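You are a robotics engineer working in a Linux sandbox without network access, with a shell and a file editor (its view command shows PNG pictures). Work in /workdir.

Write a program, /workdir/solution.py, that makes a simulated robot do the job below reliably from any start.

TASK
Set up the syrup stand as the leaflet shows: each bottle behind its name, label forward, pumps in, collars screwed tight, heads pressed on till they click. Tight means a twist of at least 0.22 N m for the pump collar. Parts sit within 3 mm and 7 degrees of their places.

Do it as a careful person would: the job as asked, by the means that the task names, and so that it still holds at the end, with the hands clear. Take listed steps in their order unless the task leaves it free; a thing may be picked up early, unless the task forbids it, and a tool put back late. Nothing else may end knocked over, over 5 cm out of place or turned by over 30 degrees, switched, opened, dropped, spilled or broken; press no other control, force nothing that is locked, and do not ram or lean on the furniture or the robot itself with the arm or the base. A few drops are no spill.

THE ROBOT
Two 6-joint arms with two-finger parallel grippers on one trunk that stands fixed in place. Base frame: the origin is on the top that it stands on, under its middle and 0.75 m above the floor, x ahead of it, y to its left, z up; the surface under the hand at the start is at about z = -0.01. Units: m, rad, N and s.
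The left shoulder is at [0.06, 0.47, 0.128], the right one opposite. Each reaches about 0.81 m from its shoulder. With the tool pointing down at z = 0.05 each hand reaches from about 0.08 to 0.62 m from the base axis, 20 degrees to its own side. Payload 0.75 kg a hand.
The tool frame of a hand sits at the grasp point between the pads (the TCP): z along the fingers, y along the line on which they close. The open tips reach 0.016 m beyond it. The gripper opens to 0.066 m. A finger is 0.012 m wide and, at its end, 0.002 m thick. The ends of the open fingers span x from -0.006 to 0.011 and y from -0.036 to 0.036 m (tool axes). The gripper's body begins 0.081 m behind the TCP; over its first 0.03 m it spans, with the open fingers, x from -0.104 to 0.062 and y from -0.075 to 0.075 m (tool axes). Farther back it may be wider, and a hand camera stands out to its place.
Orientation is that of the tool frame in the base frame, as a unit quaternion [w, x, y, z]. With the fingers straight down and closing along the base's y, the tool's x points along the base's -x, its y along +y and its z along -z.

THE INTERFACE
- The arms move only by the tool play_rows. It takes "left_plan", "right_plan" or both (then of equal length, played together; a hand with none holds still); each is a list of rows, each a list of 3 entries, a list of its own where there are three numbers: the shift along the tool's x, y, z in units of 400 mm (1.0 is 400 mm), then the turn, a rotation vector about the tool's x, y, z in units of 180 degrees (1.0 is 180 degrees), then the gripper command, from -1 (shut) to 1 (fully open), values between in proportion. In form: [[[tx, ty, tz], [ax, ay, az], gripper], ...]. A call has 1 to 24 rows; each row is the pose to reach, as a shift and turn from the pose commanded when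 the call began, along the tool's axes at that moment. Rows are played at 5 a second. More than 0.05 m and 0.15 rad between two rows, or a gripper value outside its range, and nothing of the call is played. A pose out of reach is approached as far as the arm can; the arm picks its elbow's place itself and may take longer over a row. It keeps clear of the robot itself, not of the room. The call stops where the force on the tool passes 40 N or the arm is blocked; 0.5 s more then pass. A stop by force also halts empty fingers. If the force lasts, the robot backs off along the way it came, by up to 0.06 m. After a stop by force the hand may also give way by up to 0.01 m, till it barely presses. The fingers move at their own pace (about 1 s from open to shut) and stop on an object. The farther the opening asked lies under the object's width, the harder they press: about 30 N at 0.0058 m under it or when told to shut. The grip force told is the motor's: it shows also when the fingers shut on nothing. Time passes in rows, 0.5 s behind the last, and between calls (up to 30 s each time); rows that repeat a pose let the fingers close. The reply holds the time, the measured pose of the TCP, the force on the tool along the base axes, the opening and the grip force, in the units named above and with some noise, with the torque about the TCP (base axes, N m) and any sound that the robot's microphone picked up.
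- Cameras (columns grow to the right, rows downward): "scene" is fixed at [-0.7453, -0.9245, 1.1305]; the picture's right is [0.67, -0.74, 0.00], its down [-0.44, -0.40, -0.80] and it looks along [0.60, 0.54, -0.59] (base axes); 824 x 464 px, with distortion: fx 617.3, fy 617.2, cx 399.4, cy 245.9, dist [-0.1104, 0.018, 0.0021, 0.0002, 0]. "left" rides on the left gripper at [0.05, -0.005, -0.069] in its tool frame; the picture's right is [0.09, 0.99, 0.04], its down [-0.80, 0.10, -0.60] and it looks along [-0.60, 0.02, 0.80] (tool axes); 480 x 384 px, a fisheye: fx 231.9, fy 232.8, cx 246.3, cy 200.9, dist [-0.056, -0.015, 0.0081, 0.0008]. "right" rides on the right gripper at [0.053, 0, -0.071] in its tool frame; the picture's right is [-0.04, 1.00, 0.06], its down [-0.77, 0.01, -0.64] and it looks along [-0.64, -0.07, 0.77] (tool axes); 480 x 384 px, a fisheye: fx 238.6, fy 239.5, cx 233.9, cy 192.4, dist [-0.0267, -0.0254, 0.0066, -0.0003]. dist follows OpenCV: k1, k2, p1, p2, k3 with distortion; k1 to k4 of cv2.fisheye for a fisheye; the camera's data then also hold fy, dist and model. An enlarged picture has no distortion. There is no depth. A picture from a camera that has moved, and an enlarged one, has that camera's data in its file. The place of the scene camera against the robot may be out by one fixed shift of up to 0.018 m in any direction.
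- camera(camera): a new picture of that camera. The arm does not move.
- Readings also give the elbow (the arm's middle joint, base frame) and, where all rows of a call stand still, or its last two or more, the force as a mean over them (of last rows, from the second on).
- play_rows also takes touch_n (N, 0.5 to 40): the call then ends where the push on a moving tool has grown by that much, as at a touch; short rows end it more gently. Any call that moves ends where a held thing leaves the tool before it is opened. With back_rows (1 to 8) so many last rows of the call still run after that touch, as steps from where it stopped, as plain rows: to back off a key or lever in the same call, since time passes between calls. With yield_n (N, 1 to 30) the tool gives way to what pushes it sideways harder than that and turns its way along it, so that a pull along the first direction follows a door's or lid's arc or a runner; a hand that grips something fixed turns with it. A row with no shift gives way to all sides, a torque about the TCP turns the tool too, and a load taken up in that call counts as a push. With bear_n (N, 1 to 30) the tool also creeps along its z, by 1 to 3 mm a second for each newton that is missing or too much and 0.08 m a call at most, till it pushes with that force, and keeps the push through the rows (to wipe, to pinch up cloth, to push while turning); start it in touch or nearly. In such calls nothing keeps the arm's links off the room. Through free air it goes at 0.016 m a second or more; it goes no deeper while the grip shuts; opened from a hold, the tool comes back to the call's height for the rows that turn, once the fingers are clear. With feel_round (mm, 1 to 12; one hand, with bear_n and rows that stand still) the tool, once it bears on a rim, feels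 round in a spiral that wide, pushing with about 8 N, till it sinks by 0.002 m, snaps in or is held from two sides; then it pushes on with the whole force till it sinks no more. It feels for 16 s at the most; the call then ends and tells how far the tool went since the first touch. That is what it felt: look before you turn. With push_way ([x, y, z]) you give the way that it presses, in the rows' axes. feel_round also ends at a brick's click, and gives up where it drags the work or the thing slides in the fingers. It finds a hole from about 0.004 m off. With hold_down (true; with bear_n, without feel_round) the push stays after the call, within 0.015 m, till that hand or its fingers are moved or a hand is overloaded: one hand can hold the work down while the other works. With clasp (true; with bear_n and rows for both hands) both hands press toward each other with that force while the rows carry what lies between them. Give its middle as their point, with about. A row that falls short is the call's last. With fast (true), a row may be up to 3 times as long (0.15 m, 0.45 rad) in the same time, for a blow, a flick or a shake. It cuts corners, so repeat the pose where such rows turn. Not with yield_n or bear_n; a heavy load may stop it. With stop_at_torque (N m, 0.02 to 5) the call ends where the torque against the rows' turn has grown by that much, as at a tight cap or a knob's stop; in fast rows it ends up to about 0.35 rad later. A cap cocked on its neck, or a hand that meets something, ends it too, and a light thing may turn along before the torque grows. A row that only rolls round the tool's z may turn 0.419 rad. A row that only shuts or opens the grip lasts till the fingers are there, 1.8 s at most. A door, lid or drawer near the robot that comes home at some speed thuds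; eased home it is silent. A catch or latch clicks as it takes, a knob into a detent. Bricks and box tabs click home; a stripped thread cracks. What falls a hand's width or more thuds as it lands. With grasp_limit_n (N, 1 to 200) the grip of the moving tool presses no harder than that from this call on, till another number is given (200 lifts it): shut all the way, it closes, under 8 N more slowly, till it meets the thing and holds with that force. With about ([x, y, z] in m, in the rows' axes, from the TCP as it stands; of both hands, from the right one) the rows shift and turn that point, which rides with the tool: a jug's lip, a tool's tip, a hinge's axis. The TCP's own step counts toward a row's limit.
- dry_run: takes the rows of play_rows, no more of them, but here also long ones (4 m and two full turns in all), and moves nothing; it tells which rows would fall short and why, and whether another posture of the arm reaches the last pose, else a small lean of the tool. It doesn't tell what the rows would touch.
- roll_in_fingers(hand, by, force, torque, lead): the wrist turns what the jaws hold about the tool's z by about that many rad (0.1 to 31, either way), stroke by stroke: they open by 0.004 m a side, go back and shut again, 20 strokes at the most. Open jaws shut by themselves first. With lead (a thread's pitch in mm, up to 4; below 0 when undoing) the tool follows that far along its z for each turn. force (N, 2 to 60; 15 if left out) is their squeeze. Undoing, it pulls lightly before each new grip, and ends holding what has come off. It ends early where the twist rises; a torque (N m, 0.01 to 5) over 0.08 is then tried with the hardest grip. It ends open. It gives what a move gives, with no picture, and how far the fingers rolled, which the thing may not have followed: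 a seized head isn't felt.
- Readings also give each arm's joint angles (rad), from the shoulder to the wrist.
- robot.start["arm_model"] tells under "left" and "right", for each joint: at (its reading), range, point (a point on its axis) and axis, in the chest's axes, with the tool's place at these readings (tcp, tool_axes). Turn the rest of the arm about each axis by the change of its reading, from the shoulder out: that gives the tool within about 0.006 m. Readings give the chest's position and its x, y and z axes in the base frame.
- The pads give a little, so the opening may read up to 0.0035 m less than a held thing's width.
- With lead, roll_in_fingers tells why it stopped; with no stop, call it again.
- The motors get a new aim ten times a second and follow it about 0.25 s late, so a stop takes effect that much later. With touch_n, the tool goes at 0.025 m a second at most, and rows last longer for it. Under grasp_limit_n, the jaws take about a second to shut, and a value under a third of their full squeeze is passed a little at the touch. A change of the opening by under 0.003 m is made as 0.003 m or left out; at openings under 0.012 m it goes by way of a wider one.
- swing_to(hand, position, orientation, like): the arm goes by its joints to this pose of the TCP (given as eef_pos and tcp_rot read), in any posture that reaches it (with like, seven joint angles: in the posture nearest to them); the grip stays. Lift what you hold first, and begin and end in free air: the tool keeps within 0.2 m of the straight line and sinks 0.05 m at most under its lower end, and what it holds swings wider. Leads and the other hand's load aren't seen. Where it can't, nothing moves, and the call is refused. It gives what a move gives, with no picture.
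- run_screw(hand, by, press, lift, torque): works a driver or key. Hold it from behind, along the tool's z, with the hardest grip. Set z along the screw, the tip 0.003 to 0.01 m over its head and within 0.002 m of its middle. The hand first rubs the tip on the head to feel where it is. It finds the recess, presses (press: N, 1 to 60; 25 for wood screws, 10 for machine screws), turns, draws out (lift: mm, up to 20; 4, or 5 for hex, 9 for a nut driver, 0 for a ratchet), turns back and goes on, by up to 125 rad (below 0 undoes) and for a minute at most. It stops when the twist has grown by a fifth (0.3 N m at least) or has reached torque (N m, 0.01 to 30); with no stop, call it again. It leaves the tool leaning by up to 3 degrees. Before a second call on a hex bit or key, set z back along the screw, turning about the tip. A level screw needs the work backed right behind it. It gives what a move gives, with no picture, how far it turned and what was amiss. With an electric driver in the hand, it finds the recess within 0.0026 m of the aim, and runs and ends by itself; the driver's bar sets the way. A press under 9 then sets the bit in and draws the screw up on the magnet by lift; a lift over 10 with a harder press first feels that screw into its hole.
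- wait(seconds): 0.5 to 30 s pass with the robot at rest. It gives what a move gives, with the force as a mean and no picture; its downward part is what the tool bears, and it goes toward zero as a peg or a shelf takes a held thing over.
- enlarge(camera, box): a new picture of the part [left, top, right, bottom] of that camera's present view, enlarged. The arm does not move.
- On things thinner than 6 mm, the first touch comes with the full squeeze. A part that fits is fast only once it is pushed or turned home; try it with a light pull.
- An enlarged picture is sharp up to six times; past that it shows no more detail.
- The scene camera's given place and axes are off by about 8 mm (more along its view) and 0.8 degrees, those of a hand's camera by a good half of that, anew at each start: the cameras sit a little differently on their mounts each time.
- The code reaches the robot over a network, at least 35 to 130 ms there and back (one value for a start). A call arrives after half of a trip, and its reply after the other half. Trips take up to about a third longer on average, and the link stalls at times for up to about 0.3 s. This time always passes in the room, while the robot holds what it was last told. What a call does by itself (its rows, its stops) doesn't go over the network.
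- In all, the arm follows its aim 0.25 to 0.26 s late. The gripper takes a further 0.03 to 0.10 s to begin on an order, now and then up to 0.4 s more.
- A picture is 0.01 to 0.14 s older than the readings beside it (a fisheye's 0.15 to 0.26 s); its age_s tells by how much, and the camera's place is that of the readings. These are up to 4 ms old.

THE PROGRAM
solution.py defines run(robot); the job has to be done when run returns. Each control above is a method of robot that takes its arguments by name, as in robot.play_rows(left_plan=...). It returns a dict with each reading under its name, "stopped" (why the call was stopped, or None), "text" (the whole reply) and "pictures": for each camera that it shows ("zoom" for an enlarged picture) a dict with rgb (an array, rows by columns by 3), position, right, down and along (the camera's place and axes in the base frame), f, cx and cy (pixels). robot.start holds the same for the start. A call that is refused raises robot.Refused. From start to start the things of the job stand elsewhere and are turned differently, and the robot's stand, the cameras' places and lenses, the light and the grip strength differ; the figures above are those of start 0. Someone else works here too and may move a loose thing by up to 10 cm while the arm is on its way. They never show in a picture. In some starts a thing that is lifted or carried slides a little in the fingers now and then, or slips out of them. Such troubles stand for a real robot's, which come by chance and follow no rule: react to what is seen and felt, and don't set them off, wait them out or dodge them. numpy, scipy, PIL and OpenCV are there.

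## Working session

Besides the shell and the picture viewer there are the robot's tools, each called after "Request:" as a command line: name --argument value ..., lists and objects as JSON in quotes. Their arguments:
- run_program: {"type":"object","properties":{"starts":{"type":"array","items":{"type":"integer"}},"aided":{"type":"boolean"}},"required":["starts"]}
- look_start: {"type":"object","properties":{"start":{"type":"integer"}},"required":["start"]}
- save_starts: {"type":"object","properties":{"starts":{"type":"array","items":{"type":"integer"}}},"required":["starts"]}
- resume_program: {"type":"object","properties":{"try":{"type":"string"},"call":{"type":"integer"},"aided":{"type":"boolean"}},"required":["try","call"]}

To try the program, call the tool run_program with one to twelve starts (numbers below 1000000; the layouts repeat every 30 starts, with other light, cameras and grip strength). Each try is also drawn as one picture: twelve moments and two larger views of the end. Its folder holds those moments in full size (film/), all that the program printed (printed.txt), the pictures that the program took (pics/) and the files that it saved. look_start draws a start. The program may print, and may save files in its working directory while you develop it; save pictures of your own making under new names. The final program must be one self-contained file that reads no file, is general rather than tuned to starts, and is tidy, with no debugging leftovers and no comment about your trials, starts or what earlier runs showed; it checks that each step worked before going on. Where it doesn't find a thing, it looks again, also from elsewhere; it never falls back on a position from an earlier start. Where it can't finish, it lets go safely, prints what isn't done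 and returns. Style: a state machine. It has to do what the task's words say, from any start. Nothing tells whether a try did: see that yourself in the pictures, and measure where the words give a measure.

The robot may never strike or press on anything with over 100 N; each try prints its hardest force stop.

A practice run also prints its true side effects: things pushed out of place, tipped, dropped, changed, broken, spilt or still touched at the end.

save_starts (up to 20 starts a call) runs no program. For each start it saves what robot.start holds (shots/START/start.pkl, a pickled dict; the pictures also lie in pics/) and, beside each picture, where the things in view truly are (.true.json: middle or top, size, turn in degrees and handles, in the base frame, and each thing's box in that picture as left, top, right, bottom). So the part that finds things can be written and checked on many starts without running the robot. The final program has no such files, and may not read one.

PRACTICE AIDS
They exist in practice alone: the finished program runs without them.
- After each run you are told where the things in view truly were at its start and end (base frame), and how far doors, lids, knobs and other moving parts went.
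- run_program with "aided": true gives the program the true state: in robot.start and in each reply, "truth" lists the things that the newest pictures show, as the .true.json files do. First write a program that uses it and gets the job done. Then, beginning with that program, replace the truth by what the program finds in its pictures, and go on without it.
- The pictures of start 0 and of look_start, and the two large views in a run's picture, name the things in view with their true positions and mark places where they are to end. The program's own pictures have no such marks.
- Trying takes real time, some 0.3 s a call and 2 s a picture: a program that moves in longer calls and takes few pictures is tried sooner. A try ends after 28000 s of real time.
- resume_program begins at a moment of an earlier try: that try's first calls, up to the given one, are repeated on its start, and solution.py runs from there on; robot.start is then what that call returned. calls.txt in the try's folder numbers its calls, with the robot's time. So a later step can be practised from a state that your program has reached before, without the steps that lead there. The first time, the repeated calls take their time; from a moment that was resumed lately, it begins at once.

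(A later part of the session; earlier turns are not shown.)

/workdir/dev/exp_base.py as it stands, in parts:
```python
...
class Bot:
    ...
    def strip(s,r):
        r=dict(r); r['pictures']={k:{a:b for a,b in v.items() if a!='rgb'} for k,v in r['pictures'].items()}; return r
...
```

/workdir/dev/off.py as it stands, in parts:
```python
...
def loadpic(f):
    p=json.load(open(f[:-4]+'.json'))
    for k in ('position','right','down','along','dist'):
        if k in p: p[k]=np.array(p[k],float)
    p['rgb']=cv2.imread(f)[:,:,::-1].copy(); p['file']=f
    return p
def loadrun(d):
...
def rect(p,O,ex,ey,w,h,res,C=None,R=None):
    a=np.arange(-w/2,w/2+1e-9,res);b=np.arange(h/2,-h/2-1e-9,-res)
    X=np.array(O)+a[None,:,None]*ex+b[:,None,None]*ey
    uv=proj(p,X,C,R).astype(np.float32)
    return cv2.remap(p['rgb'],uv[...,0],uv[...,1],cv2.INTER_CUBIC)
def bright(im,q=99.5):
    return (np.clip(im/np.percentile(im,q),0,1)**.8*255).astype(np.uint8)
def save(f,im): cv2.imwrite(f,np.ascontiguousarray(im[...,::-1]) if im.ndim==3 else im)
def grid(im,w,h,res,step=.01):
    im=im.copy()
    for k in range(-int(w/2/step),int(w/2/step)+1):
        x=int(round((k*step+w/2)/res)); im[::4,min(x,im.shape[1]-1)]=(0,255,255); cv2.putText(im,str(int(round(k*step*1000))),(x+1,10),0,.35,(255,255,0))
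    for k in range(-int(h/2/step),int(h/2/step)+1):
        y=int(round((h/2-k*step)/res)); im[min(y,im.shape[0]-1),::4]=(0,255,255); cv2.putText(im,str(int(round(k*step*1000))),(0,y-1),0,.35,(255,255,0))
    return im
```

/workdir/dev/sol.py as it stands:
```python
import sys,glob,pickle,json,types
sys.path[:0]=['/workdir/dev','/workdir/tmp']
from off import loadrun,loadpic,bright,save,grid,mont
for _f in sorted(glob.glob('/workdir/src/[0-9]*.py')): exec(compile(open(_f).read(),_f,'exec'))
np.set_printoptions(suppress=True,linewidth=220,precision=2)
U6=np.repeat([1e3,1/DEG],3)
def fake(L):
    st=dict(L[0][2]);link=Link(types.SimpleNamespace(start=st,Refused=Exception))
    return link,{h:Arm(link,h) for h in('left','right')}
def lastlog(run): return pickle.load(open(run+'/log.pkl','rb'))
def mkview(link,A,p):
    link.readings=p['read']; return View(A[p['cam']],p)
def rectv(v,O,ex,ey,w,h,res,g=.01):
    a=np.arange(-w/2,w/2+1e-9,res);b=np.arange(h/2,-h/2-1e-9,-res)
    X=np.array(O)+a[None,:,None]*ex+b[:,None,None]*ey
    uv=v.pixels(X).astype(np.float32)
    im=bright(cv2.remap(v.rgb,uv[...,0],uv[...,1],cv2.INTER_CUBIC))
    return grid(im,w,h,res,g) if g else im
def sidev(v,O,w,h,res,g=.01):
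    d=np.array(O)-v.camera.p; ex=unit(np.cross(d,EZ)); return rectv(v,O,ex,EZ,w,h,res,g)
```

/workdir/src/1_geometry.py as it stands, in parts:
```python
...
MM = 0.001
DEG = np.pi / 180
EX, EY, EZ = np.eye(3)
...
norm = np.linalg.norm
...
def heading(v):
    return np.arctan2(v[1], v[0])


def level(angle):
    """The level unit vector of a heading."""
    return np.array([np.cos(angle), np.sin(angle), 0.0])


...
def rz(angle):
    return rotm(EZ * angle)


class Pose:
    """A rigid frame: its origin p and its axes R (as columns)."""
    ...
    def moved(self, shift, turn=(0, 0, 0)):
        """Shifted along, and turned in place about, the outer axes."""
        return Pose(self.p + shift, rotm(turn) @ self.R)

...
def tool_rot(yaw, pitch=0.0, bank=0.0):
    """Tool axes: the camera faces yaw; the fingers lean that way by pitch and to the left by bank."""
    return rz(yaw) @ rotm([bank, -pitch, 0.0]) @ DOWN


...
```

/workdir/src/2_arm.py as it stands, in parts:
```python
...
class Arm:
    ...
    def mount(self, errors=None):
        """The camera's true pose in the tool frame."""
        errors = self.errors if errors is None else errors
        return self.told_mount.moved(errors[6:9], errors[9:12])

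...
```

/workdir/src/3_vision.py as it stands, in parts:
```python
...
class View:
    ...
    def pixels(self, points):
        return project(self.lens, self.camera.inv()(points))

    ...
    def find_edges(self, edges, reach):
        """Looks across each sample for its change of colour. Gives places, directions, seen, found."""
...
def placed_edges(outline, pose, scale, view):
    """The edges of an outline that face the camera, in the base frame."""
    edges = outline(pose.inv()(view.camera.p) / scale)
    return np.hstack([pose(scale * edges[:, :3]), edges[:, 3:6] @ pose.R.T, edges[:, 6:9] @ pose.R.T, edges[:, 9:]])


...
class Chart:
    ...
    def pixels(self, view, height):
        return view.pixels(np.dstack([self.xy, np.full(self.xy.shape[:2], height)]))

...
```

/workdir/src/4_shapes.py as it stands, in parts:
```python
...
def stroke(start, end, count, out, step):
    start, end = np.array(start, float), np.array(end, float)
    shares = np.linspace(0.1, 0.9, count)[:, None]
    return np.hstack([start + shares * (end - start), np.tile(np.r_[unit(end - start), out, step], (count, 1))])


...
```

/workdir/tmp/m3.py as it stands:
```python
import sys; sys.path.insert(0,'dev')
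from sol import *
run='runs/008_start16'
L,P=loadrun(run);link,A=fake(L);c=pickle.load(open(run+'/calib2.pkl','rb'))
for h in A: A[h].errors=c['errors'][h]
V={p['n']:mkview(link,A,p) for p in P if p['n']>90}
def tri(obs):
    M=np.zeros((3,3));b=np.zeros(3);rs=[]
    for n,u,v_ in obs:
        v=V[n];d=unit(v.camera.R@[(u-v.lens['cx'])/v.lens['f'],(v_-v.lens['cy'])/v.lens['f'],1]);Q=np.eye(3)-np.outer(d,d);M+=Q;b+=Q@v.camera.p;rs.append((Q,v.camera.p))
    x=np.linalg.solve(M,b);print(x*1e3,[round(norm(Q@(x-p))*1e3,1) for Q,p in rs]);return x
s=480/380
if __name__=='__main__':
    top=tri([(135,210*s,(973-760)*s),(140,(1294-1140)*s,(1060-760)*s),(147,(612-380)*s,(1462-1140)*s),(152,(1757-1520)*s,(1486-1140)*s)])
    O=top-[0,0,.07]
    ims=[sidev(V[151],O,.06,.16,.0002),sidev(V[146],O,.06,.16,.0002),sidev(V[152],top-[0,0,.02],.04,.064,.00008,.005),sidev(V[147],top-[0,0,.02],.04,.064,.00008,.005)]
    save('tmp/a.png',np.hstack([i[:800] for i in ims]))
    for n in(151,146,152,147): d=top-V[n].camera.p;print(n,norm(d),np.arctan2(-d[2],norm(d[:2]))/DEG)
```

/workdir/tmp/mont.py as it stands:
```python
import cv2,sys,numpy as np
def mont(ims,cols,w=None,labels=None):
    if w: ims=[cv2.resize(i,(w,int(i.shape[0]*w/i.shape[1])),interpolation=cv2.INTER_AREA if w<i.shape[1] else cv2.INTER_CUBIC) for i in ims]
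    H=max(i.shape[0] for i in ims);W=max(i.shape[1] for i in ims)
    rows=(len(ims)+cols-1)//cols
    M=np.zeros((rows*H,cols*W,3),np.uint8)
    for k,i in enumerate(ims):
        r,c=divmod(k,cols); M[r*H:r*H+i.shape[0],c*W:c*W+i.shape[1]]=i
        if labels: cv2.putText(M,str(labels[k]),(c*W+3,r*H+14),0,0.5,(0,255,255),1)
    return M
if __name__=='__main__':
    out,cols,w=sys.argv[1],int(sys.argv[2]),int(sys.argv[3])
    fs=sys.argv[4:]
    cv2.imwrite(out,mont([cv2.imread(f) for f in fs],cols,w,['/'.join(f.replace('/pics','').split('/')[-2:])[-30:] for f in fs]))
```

View /workdir/runs/011_start25/film.png

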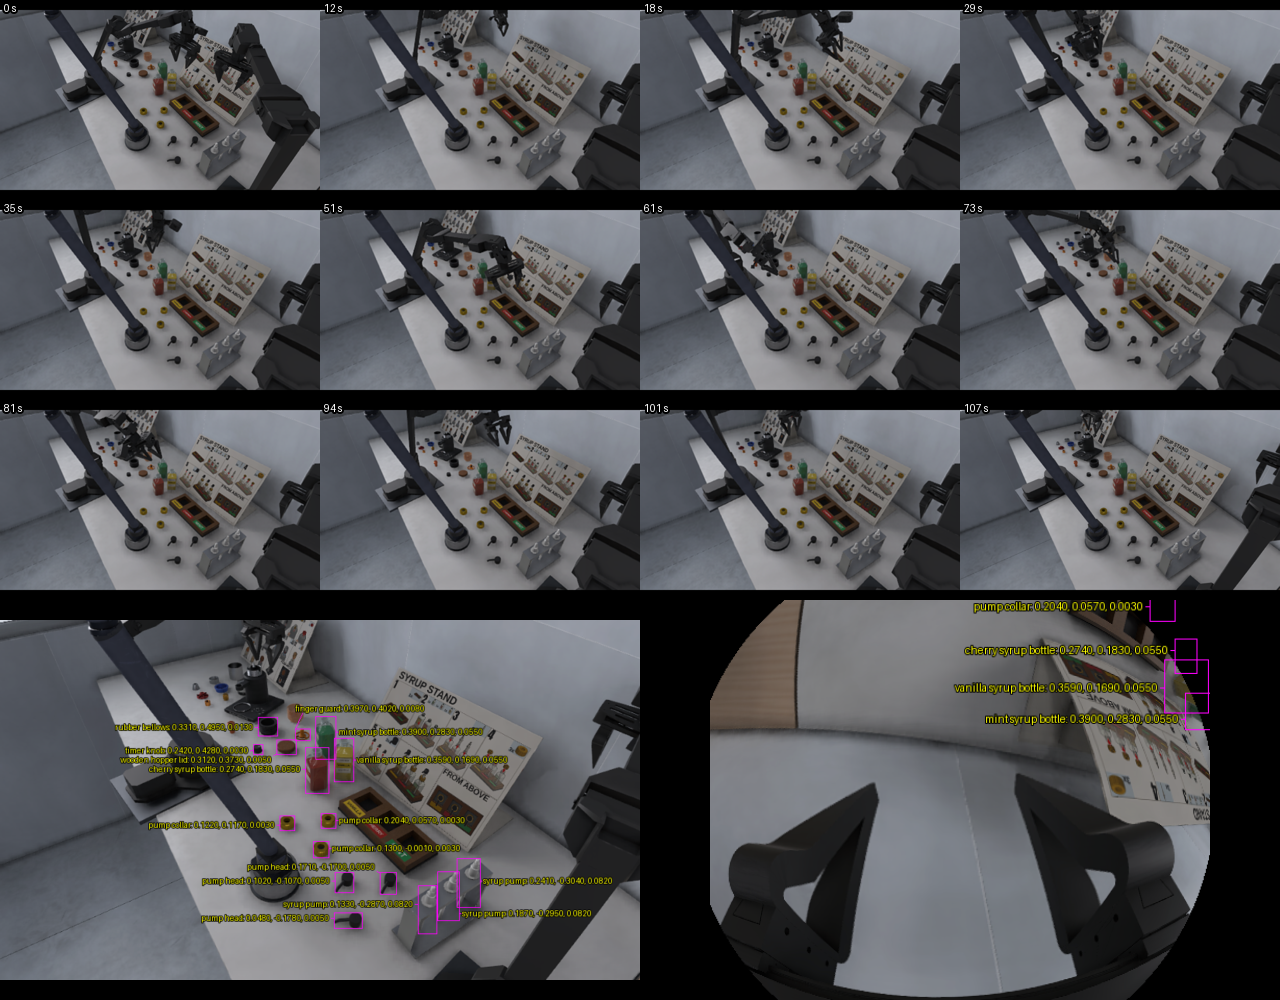

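```bash
cd /workdir
cat > tmp/m8.py <<'E'
import sys; sys.path.insert(0,'dev')
from off import *
ims=[]
for s in(5,10,20,25,2,7,1,28):
    p=loadpic(f'shots/{s}/pics/000_scene.png')
    im=grid(bright(rect(p,[.3,0,-.005],np.array([0,-1.,0]),np.array([1.,0,0]),1.5,1.,.0033)),1.5,1.,.0033,.1);ims.append(im)
save('tmp/a.png',mont(ims,4,None,[5,10,20,25,2,7,1,28]))
E
python3 tmp/m8.py
```

```text
(no output)
```

View /workdir/tmp/a.png

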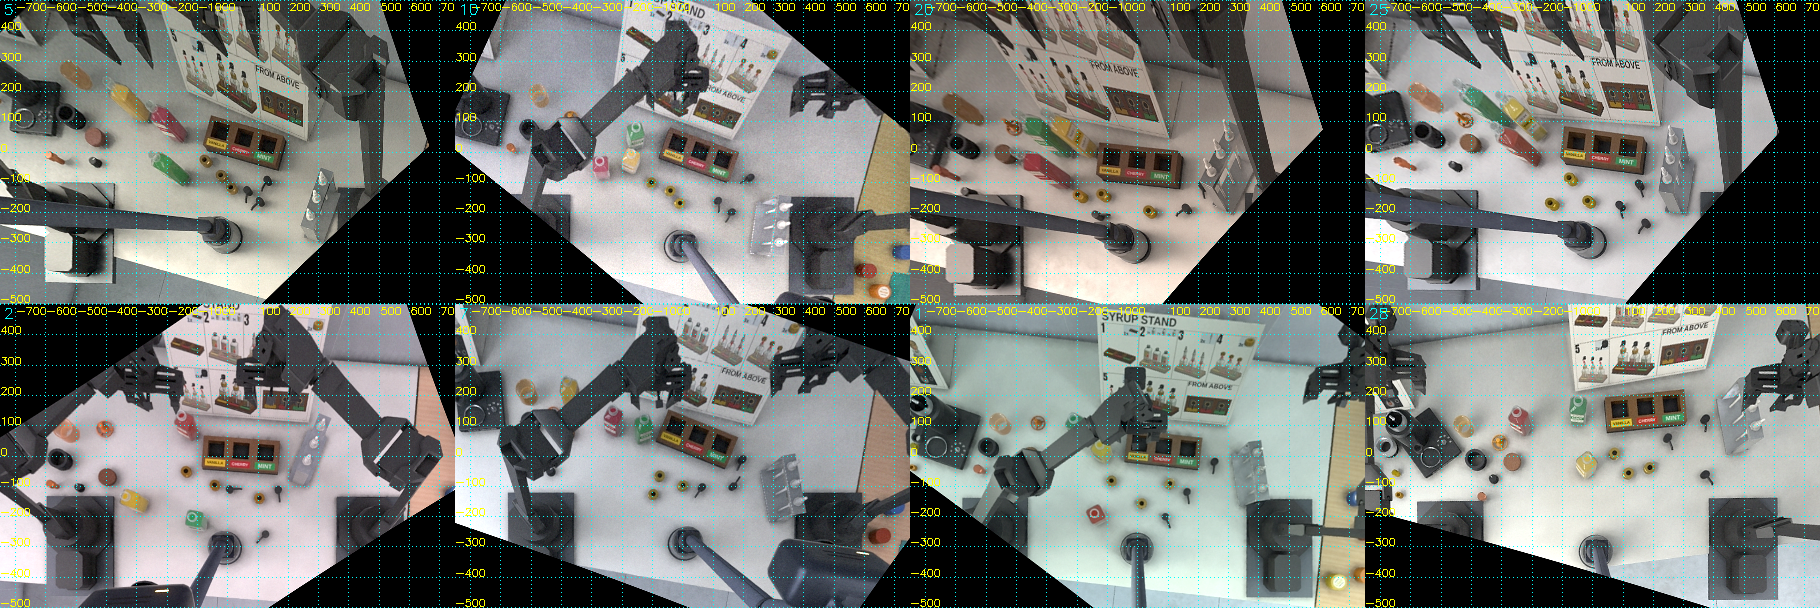

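```bash
cd /workdir && cat >> dev/sol.py <<'E'
def calibrated(run):
    L,P=loadrun(run);link,A=fake(L);c=pickle.load(open(run+'/calib.pkl','rb'))
    for h in A: A[h].errors=c['errors'][h]
    for p in P: p['view']=mkview(link,A,p);p['gap']=p['read'][p['cam']+'_finger_gap']
    notes={}
    for l in open(run+'/out.txt'):
        if l.startswith('['): notes.setdefault(int(l[1:l.index(']')]),l[l.index(']')+2:].strip())
    for p in P: p['note']=notes.get(p['n'],'')
    return L,P,link,A,c
def draw(v,E,z=1,col=(255,0,0),im=None):
    if im is None: im=cv2.resize(bright(v.rgb),None,fx=z,fy=z,interpolation=cv2.INTER_CUBIC)
    for u in v.pixels(E[:,:3]): cv2.circle(im,tuple((((u+.5)*z-.5)*8).round().astype(int).tolist()),8,col,-1,cv2.LINE_AA,3)
    return im
E
cat > tmp/m9.py <<'E'
import sys; sys.path.insert(0,'dev')
from sol import *
def fo(x,gap):
    out=[]
    for s in(-1,1):
        m=np.array([1,s,1])*MM;o=np.array([0,s*gap/2*x[9],0])
        pa=np.array([x[0],x[1],x[2]]);pb=np.array([x[3],x[1],x[2]])
        st=np.ones(3)*1.2
        out+=[stroke(o+m*(pa+[0,x[5],0]),o+m*(pa+[4.6,x[6],-20]),10,[0,s,.4],st),stroke(o+m*pa,o+m*pb,5,[0,-s,1],st),stroke(o+m*pb,o+m*(pb+[x[7],x[8],-30]),12,[-1,-s,.4],st)]
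    return np.vstack(out)
x=np.array([8.5,0,15.5,-2,0,1.5,11,-12,2,1.])
S=[]
for run in('runs/011_start28','runs/011_start4'):
    L,P,link,A,c=calibrated(run)
    for h in A:
        vs=[(p['view'],p['gap']) for p in P if p['note'].startswith('fingers') and p['cam']==h]
        for v,g in vs: v.camera=A[h].mount()
        S.append(vs);print([g for v,g in vs])
y=np.r_[x,np.zeros(24)]
def E(y,i,g): return placed_edges(lambda e:fo(y,g),Pose().moved(y[10+6*i:13+6*i]*MM,y[13+6*i:16+6*i]*DEG),1,S[i][0][0])
for gain in(1000,.1):
  for reach in(20,12,8,5,3,2.5):
    M=[(i,v,g,v.find_edges(E(y,i,g),reach)) for i,vs in enumerate(S) for v,g in vs]
    r=lambda y:np.concatenate([((m[0]-v.pixels(E(y,i,g)[:,:3]))*m[1]).sum(1)[m[3]] for i,v,g,m in M]+[y[10:]*np.tile([.3,.3,.3,3,3,1],4),[(y[9]-1)*gain]])
    s=least_squares(r,y,loss='cauchy',f_scale=reach/4);y=s.x
  print(y[:10],np.median(abs(s.fun)));print(y[10:].reshape(4,6));break
save('tmp/a.png',mont([draw(v,E(y,i,g)) for i in(0,3) for v,g in S[i][:5]],5,380))
E
python3 tmp/m9.py
```

```text
[0.0659, 0.05, 0.0352, 0.0218, 0.0141, 0.0659]
[0.0659, 0.05, 0.0352, 0.0218, 0.0141, 0.0659]
[0.0659, 0.0499, 0.035, 0.0221, 0.0141, 0.0658]
[0.0659, 0.0499, 0.035, 0.0221, 0.0141, 0.0659]
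[       8.28       -0.1        15.72       -1.26 -3239644.42        2.56        9.85      -10.92        3.06        1.  ] 0.13605624562820282
[[ 0.22 -0.2   0.78  0.07  0.27  0.31]
 [ 0.26  0.07  0.77 -0.1   0.13  0.36]
 [-0.4  -0.07 -0.62  0.17  0.01  0.12]
 [-0.08 -0.26 -0.97 -0.08 -0.04 -0.18]]
```

View /workdir/tmp/a.png

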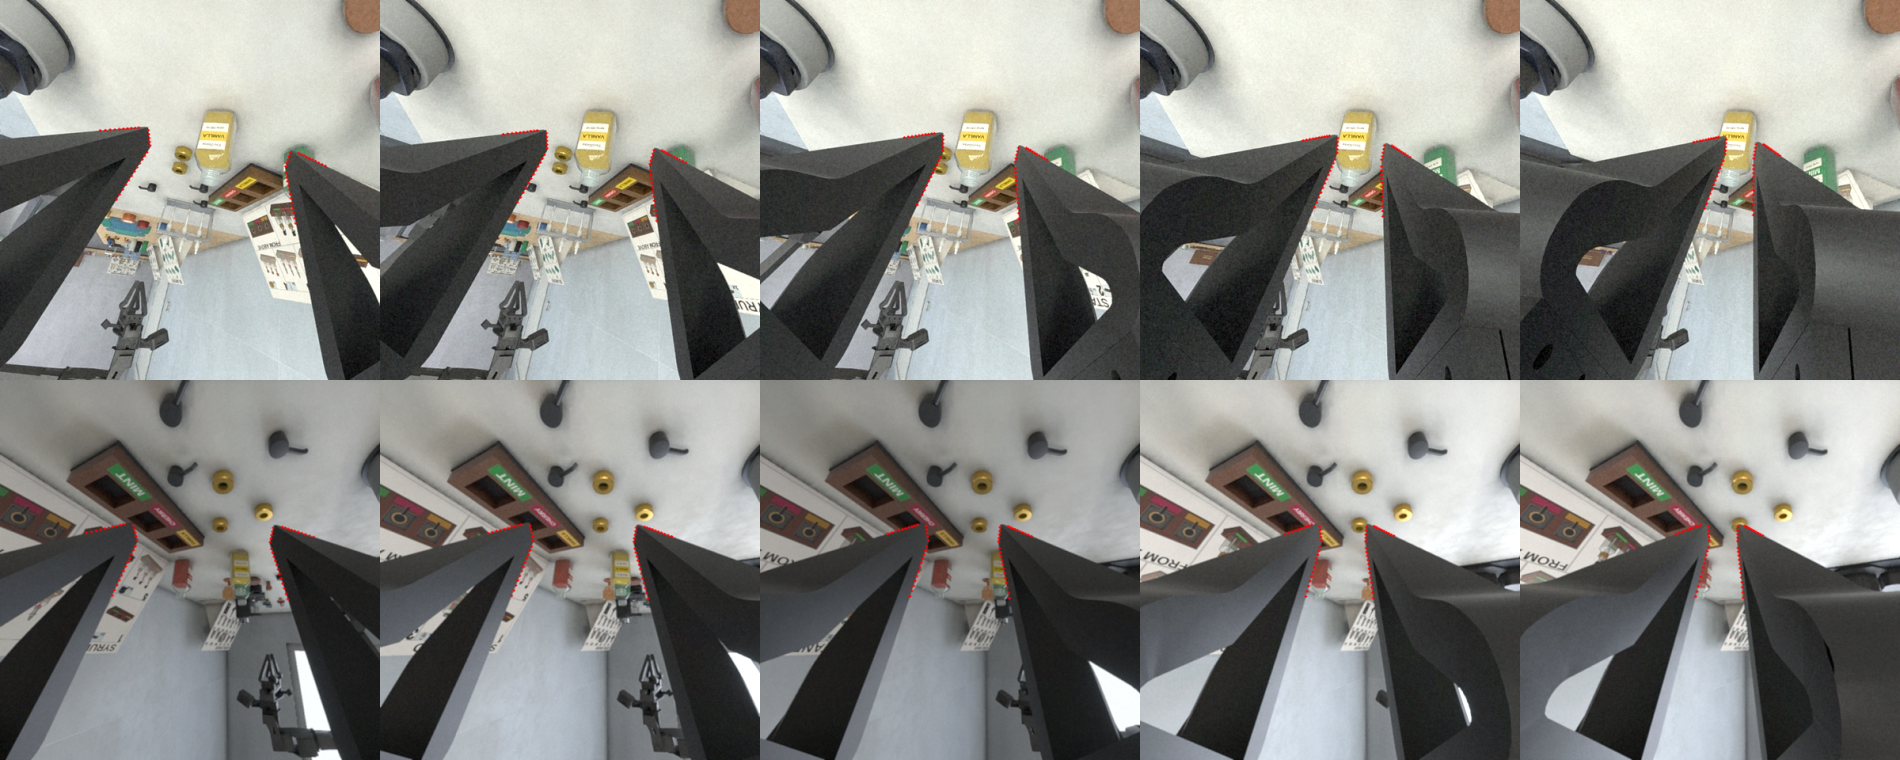

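```bash
cd /workdir && cat > tmp/m10.py <<'E'
import sys,re; sys.path.insert(0,'dev')
from sol import *
L,P,link,A,c=calibrated('runs/011_start4');k=c['scale']
ims=[bright(p['rgb']) for p in P if p['note'].startswith('pic')];lab=[p['n'] for p in P if p['note'].startswith('pic')]
save('tmp/a.png',mont(ims,8,240,lab))
E
python3 tmp/m10.py
```

```text
(no output)
```

View /workdir/tmp/a.png

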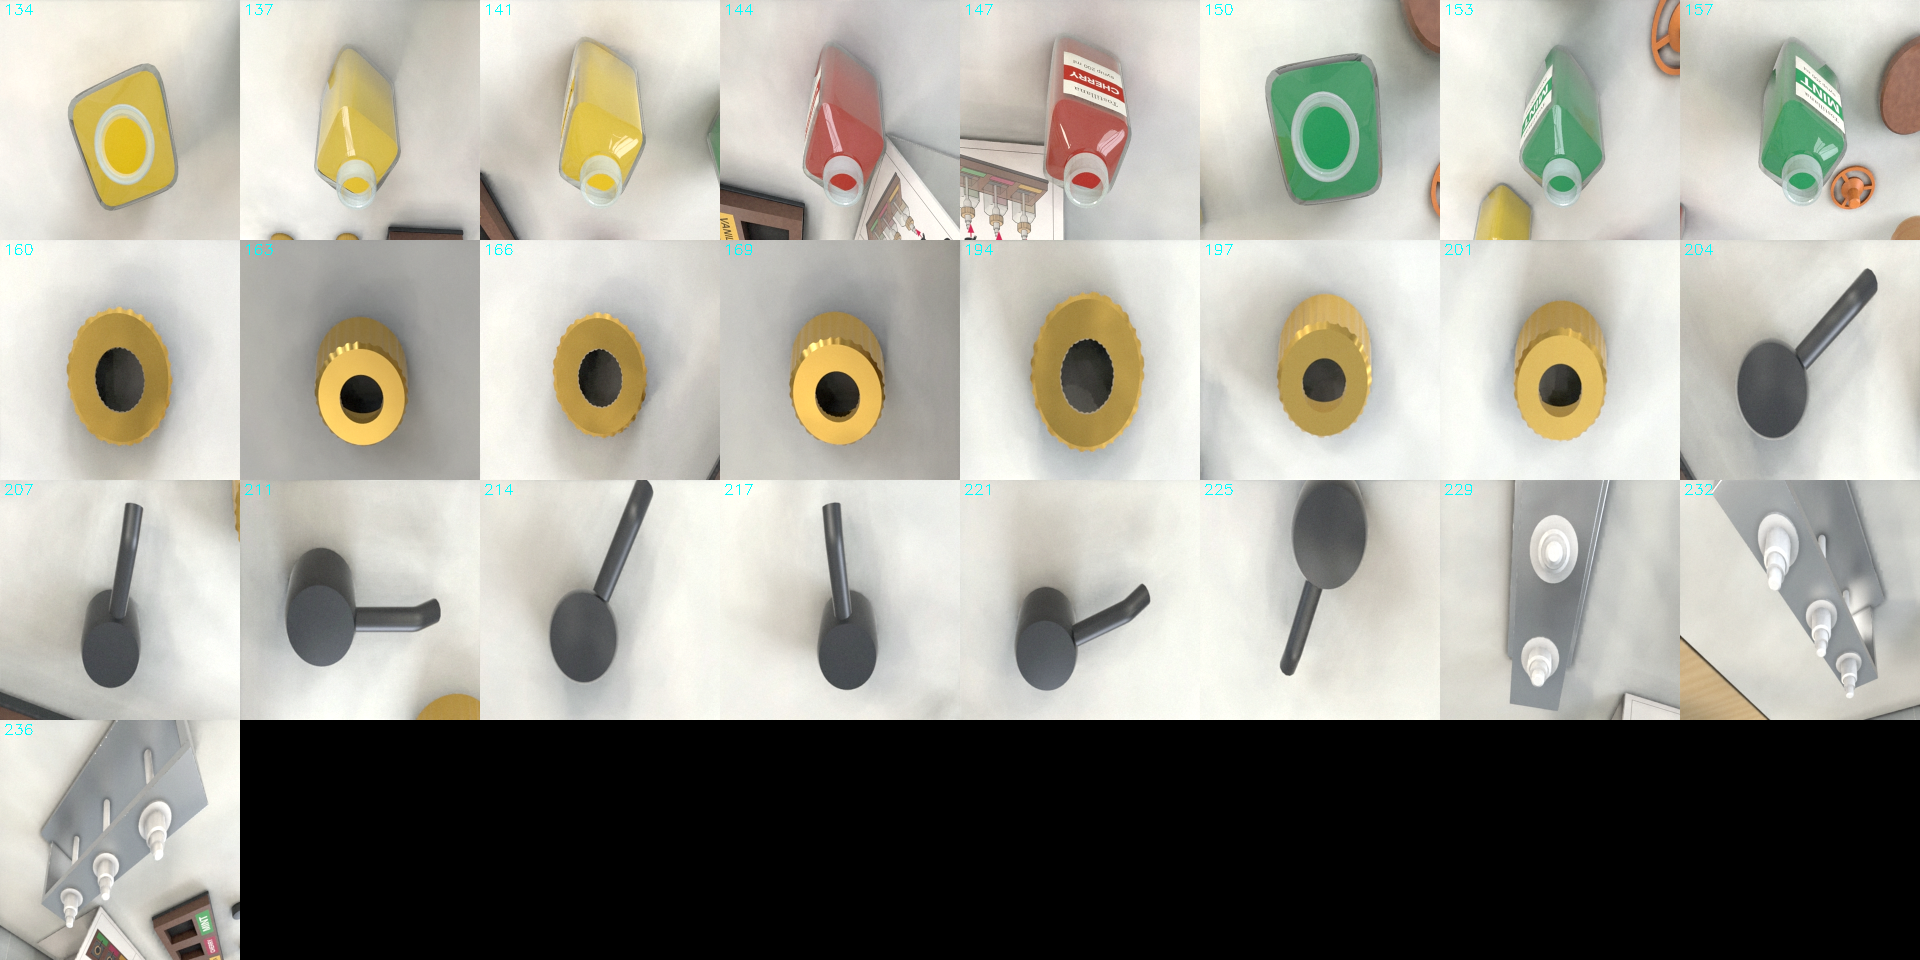

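```bash
cd /workdir && cat > tmp/m10.py <<'E'
import sys,re; sys.path.insert(0,'dev')
from sol import *
L,P,link,A,c=calibrated('runs/011_start4');k=c['scale']
V={p['n']:p['view'] for p in P}
exec("def tri"+open('tmp/m3.py').read().split("def tri")[1].split("s=480")[0])
ims=[]
o=tri([(194,(1087-960)*2,(372-240)*2),(197,(1324-1200)*2,(385-240)*2),(201,(1560-1440)*2,(390-240)*2)])
ims+=[rectv(V[194],o,EX,EY,.04,.04,.0001,.005),sidev(V[197],o-[0,0,.008],.04,.06,.00015,.005)]
o=tri([(204,(1772-1680)*2,(388-240)*2),(207,110*2,(653-480)*2),(211,(321-240)*2,(625-480)*2)])
e=tri([(204,(1872-1680)*2,(280-240)*2),(207,134*2,(507-480)*2),(211,(436-240)*2,(611-480)*2)]);d=level(heading(e-o));print(norm((e-o)[:2]),(e-o)[2])
ims+=[rectv(V[204],o+.015*d,d,np.cross(EZ,d),.06,.04,.0001,.005),rectv(V[211],o+.015*d-[0,0,.01],d,EZ,.06,.04,.0001,.005)]
top=np.hstack([i[:400] for i in ims]);ims=[]
o=tri([(150,(1325-1200)*2,136*2),(153,(1561-1440)*2,187*2),(157,(1801-1680)*2,187*2)])
R=rz(-113*DEG);ims+=[rectv(V[150],o,R[:,0],R[:,1],.04,.06,.00012,.005),rectv(V[150],o-[0,0,.036],R[:,0],R[:,1],.056,.06,.00012,.005),rectv(V[157],o-[0,0,.06]-.025*R[:,1],R[:,0],EZ,.06,.1,.0002)]
o=tri([(229,(1538-1440)*2,(676-480)*2),(232,(1822-1680)*2,(651-480)*2),(236,106*2,(893-720)*2)])
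R=rz(4*DEG);ims+=[rectv(V[236],o-[0,0,.0423],R[:,0],R[:,1],.19,.125,.00025)]
save('tmp/a.png',mont([top,np.hstack([i[:500] for i in ims])],1))
E
python3 tmp/m10.py
```

```text
[245.89 -74.38  13.19] [np.float64(0.3), np.float64(0.2), np.float64(0.5)]
[ 304.19 -118.14   16.29] [np.float64(0.1), np.float64(0.5), np.float64(0.5)]
[ 264.89 -121.67    7.21] [np.float64(0.5), np.float64(0.5), np.float64(0.1)]
0.039459282579195565 -0.009078582452789828
[346.29 305.22 112.32] [np.float64(0.4), np.float64(0.9), np.float64(1.3)]
[ 433.24 -390.74  141.55] [np.float64(30.2), np.float64(14.7), np.float64(18.8)]
```

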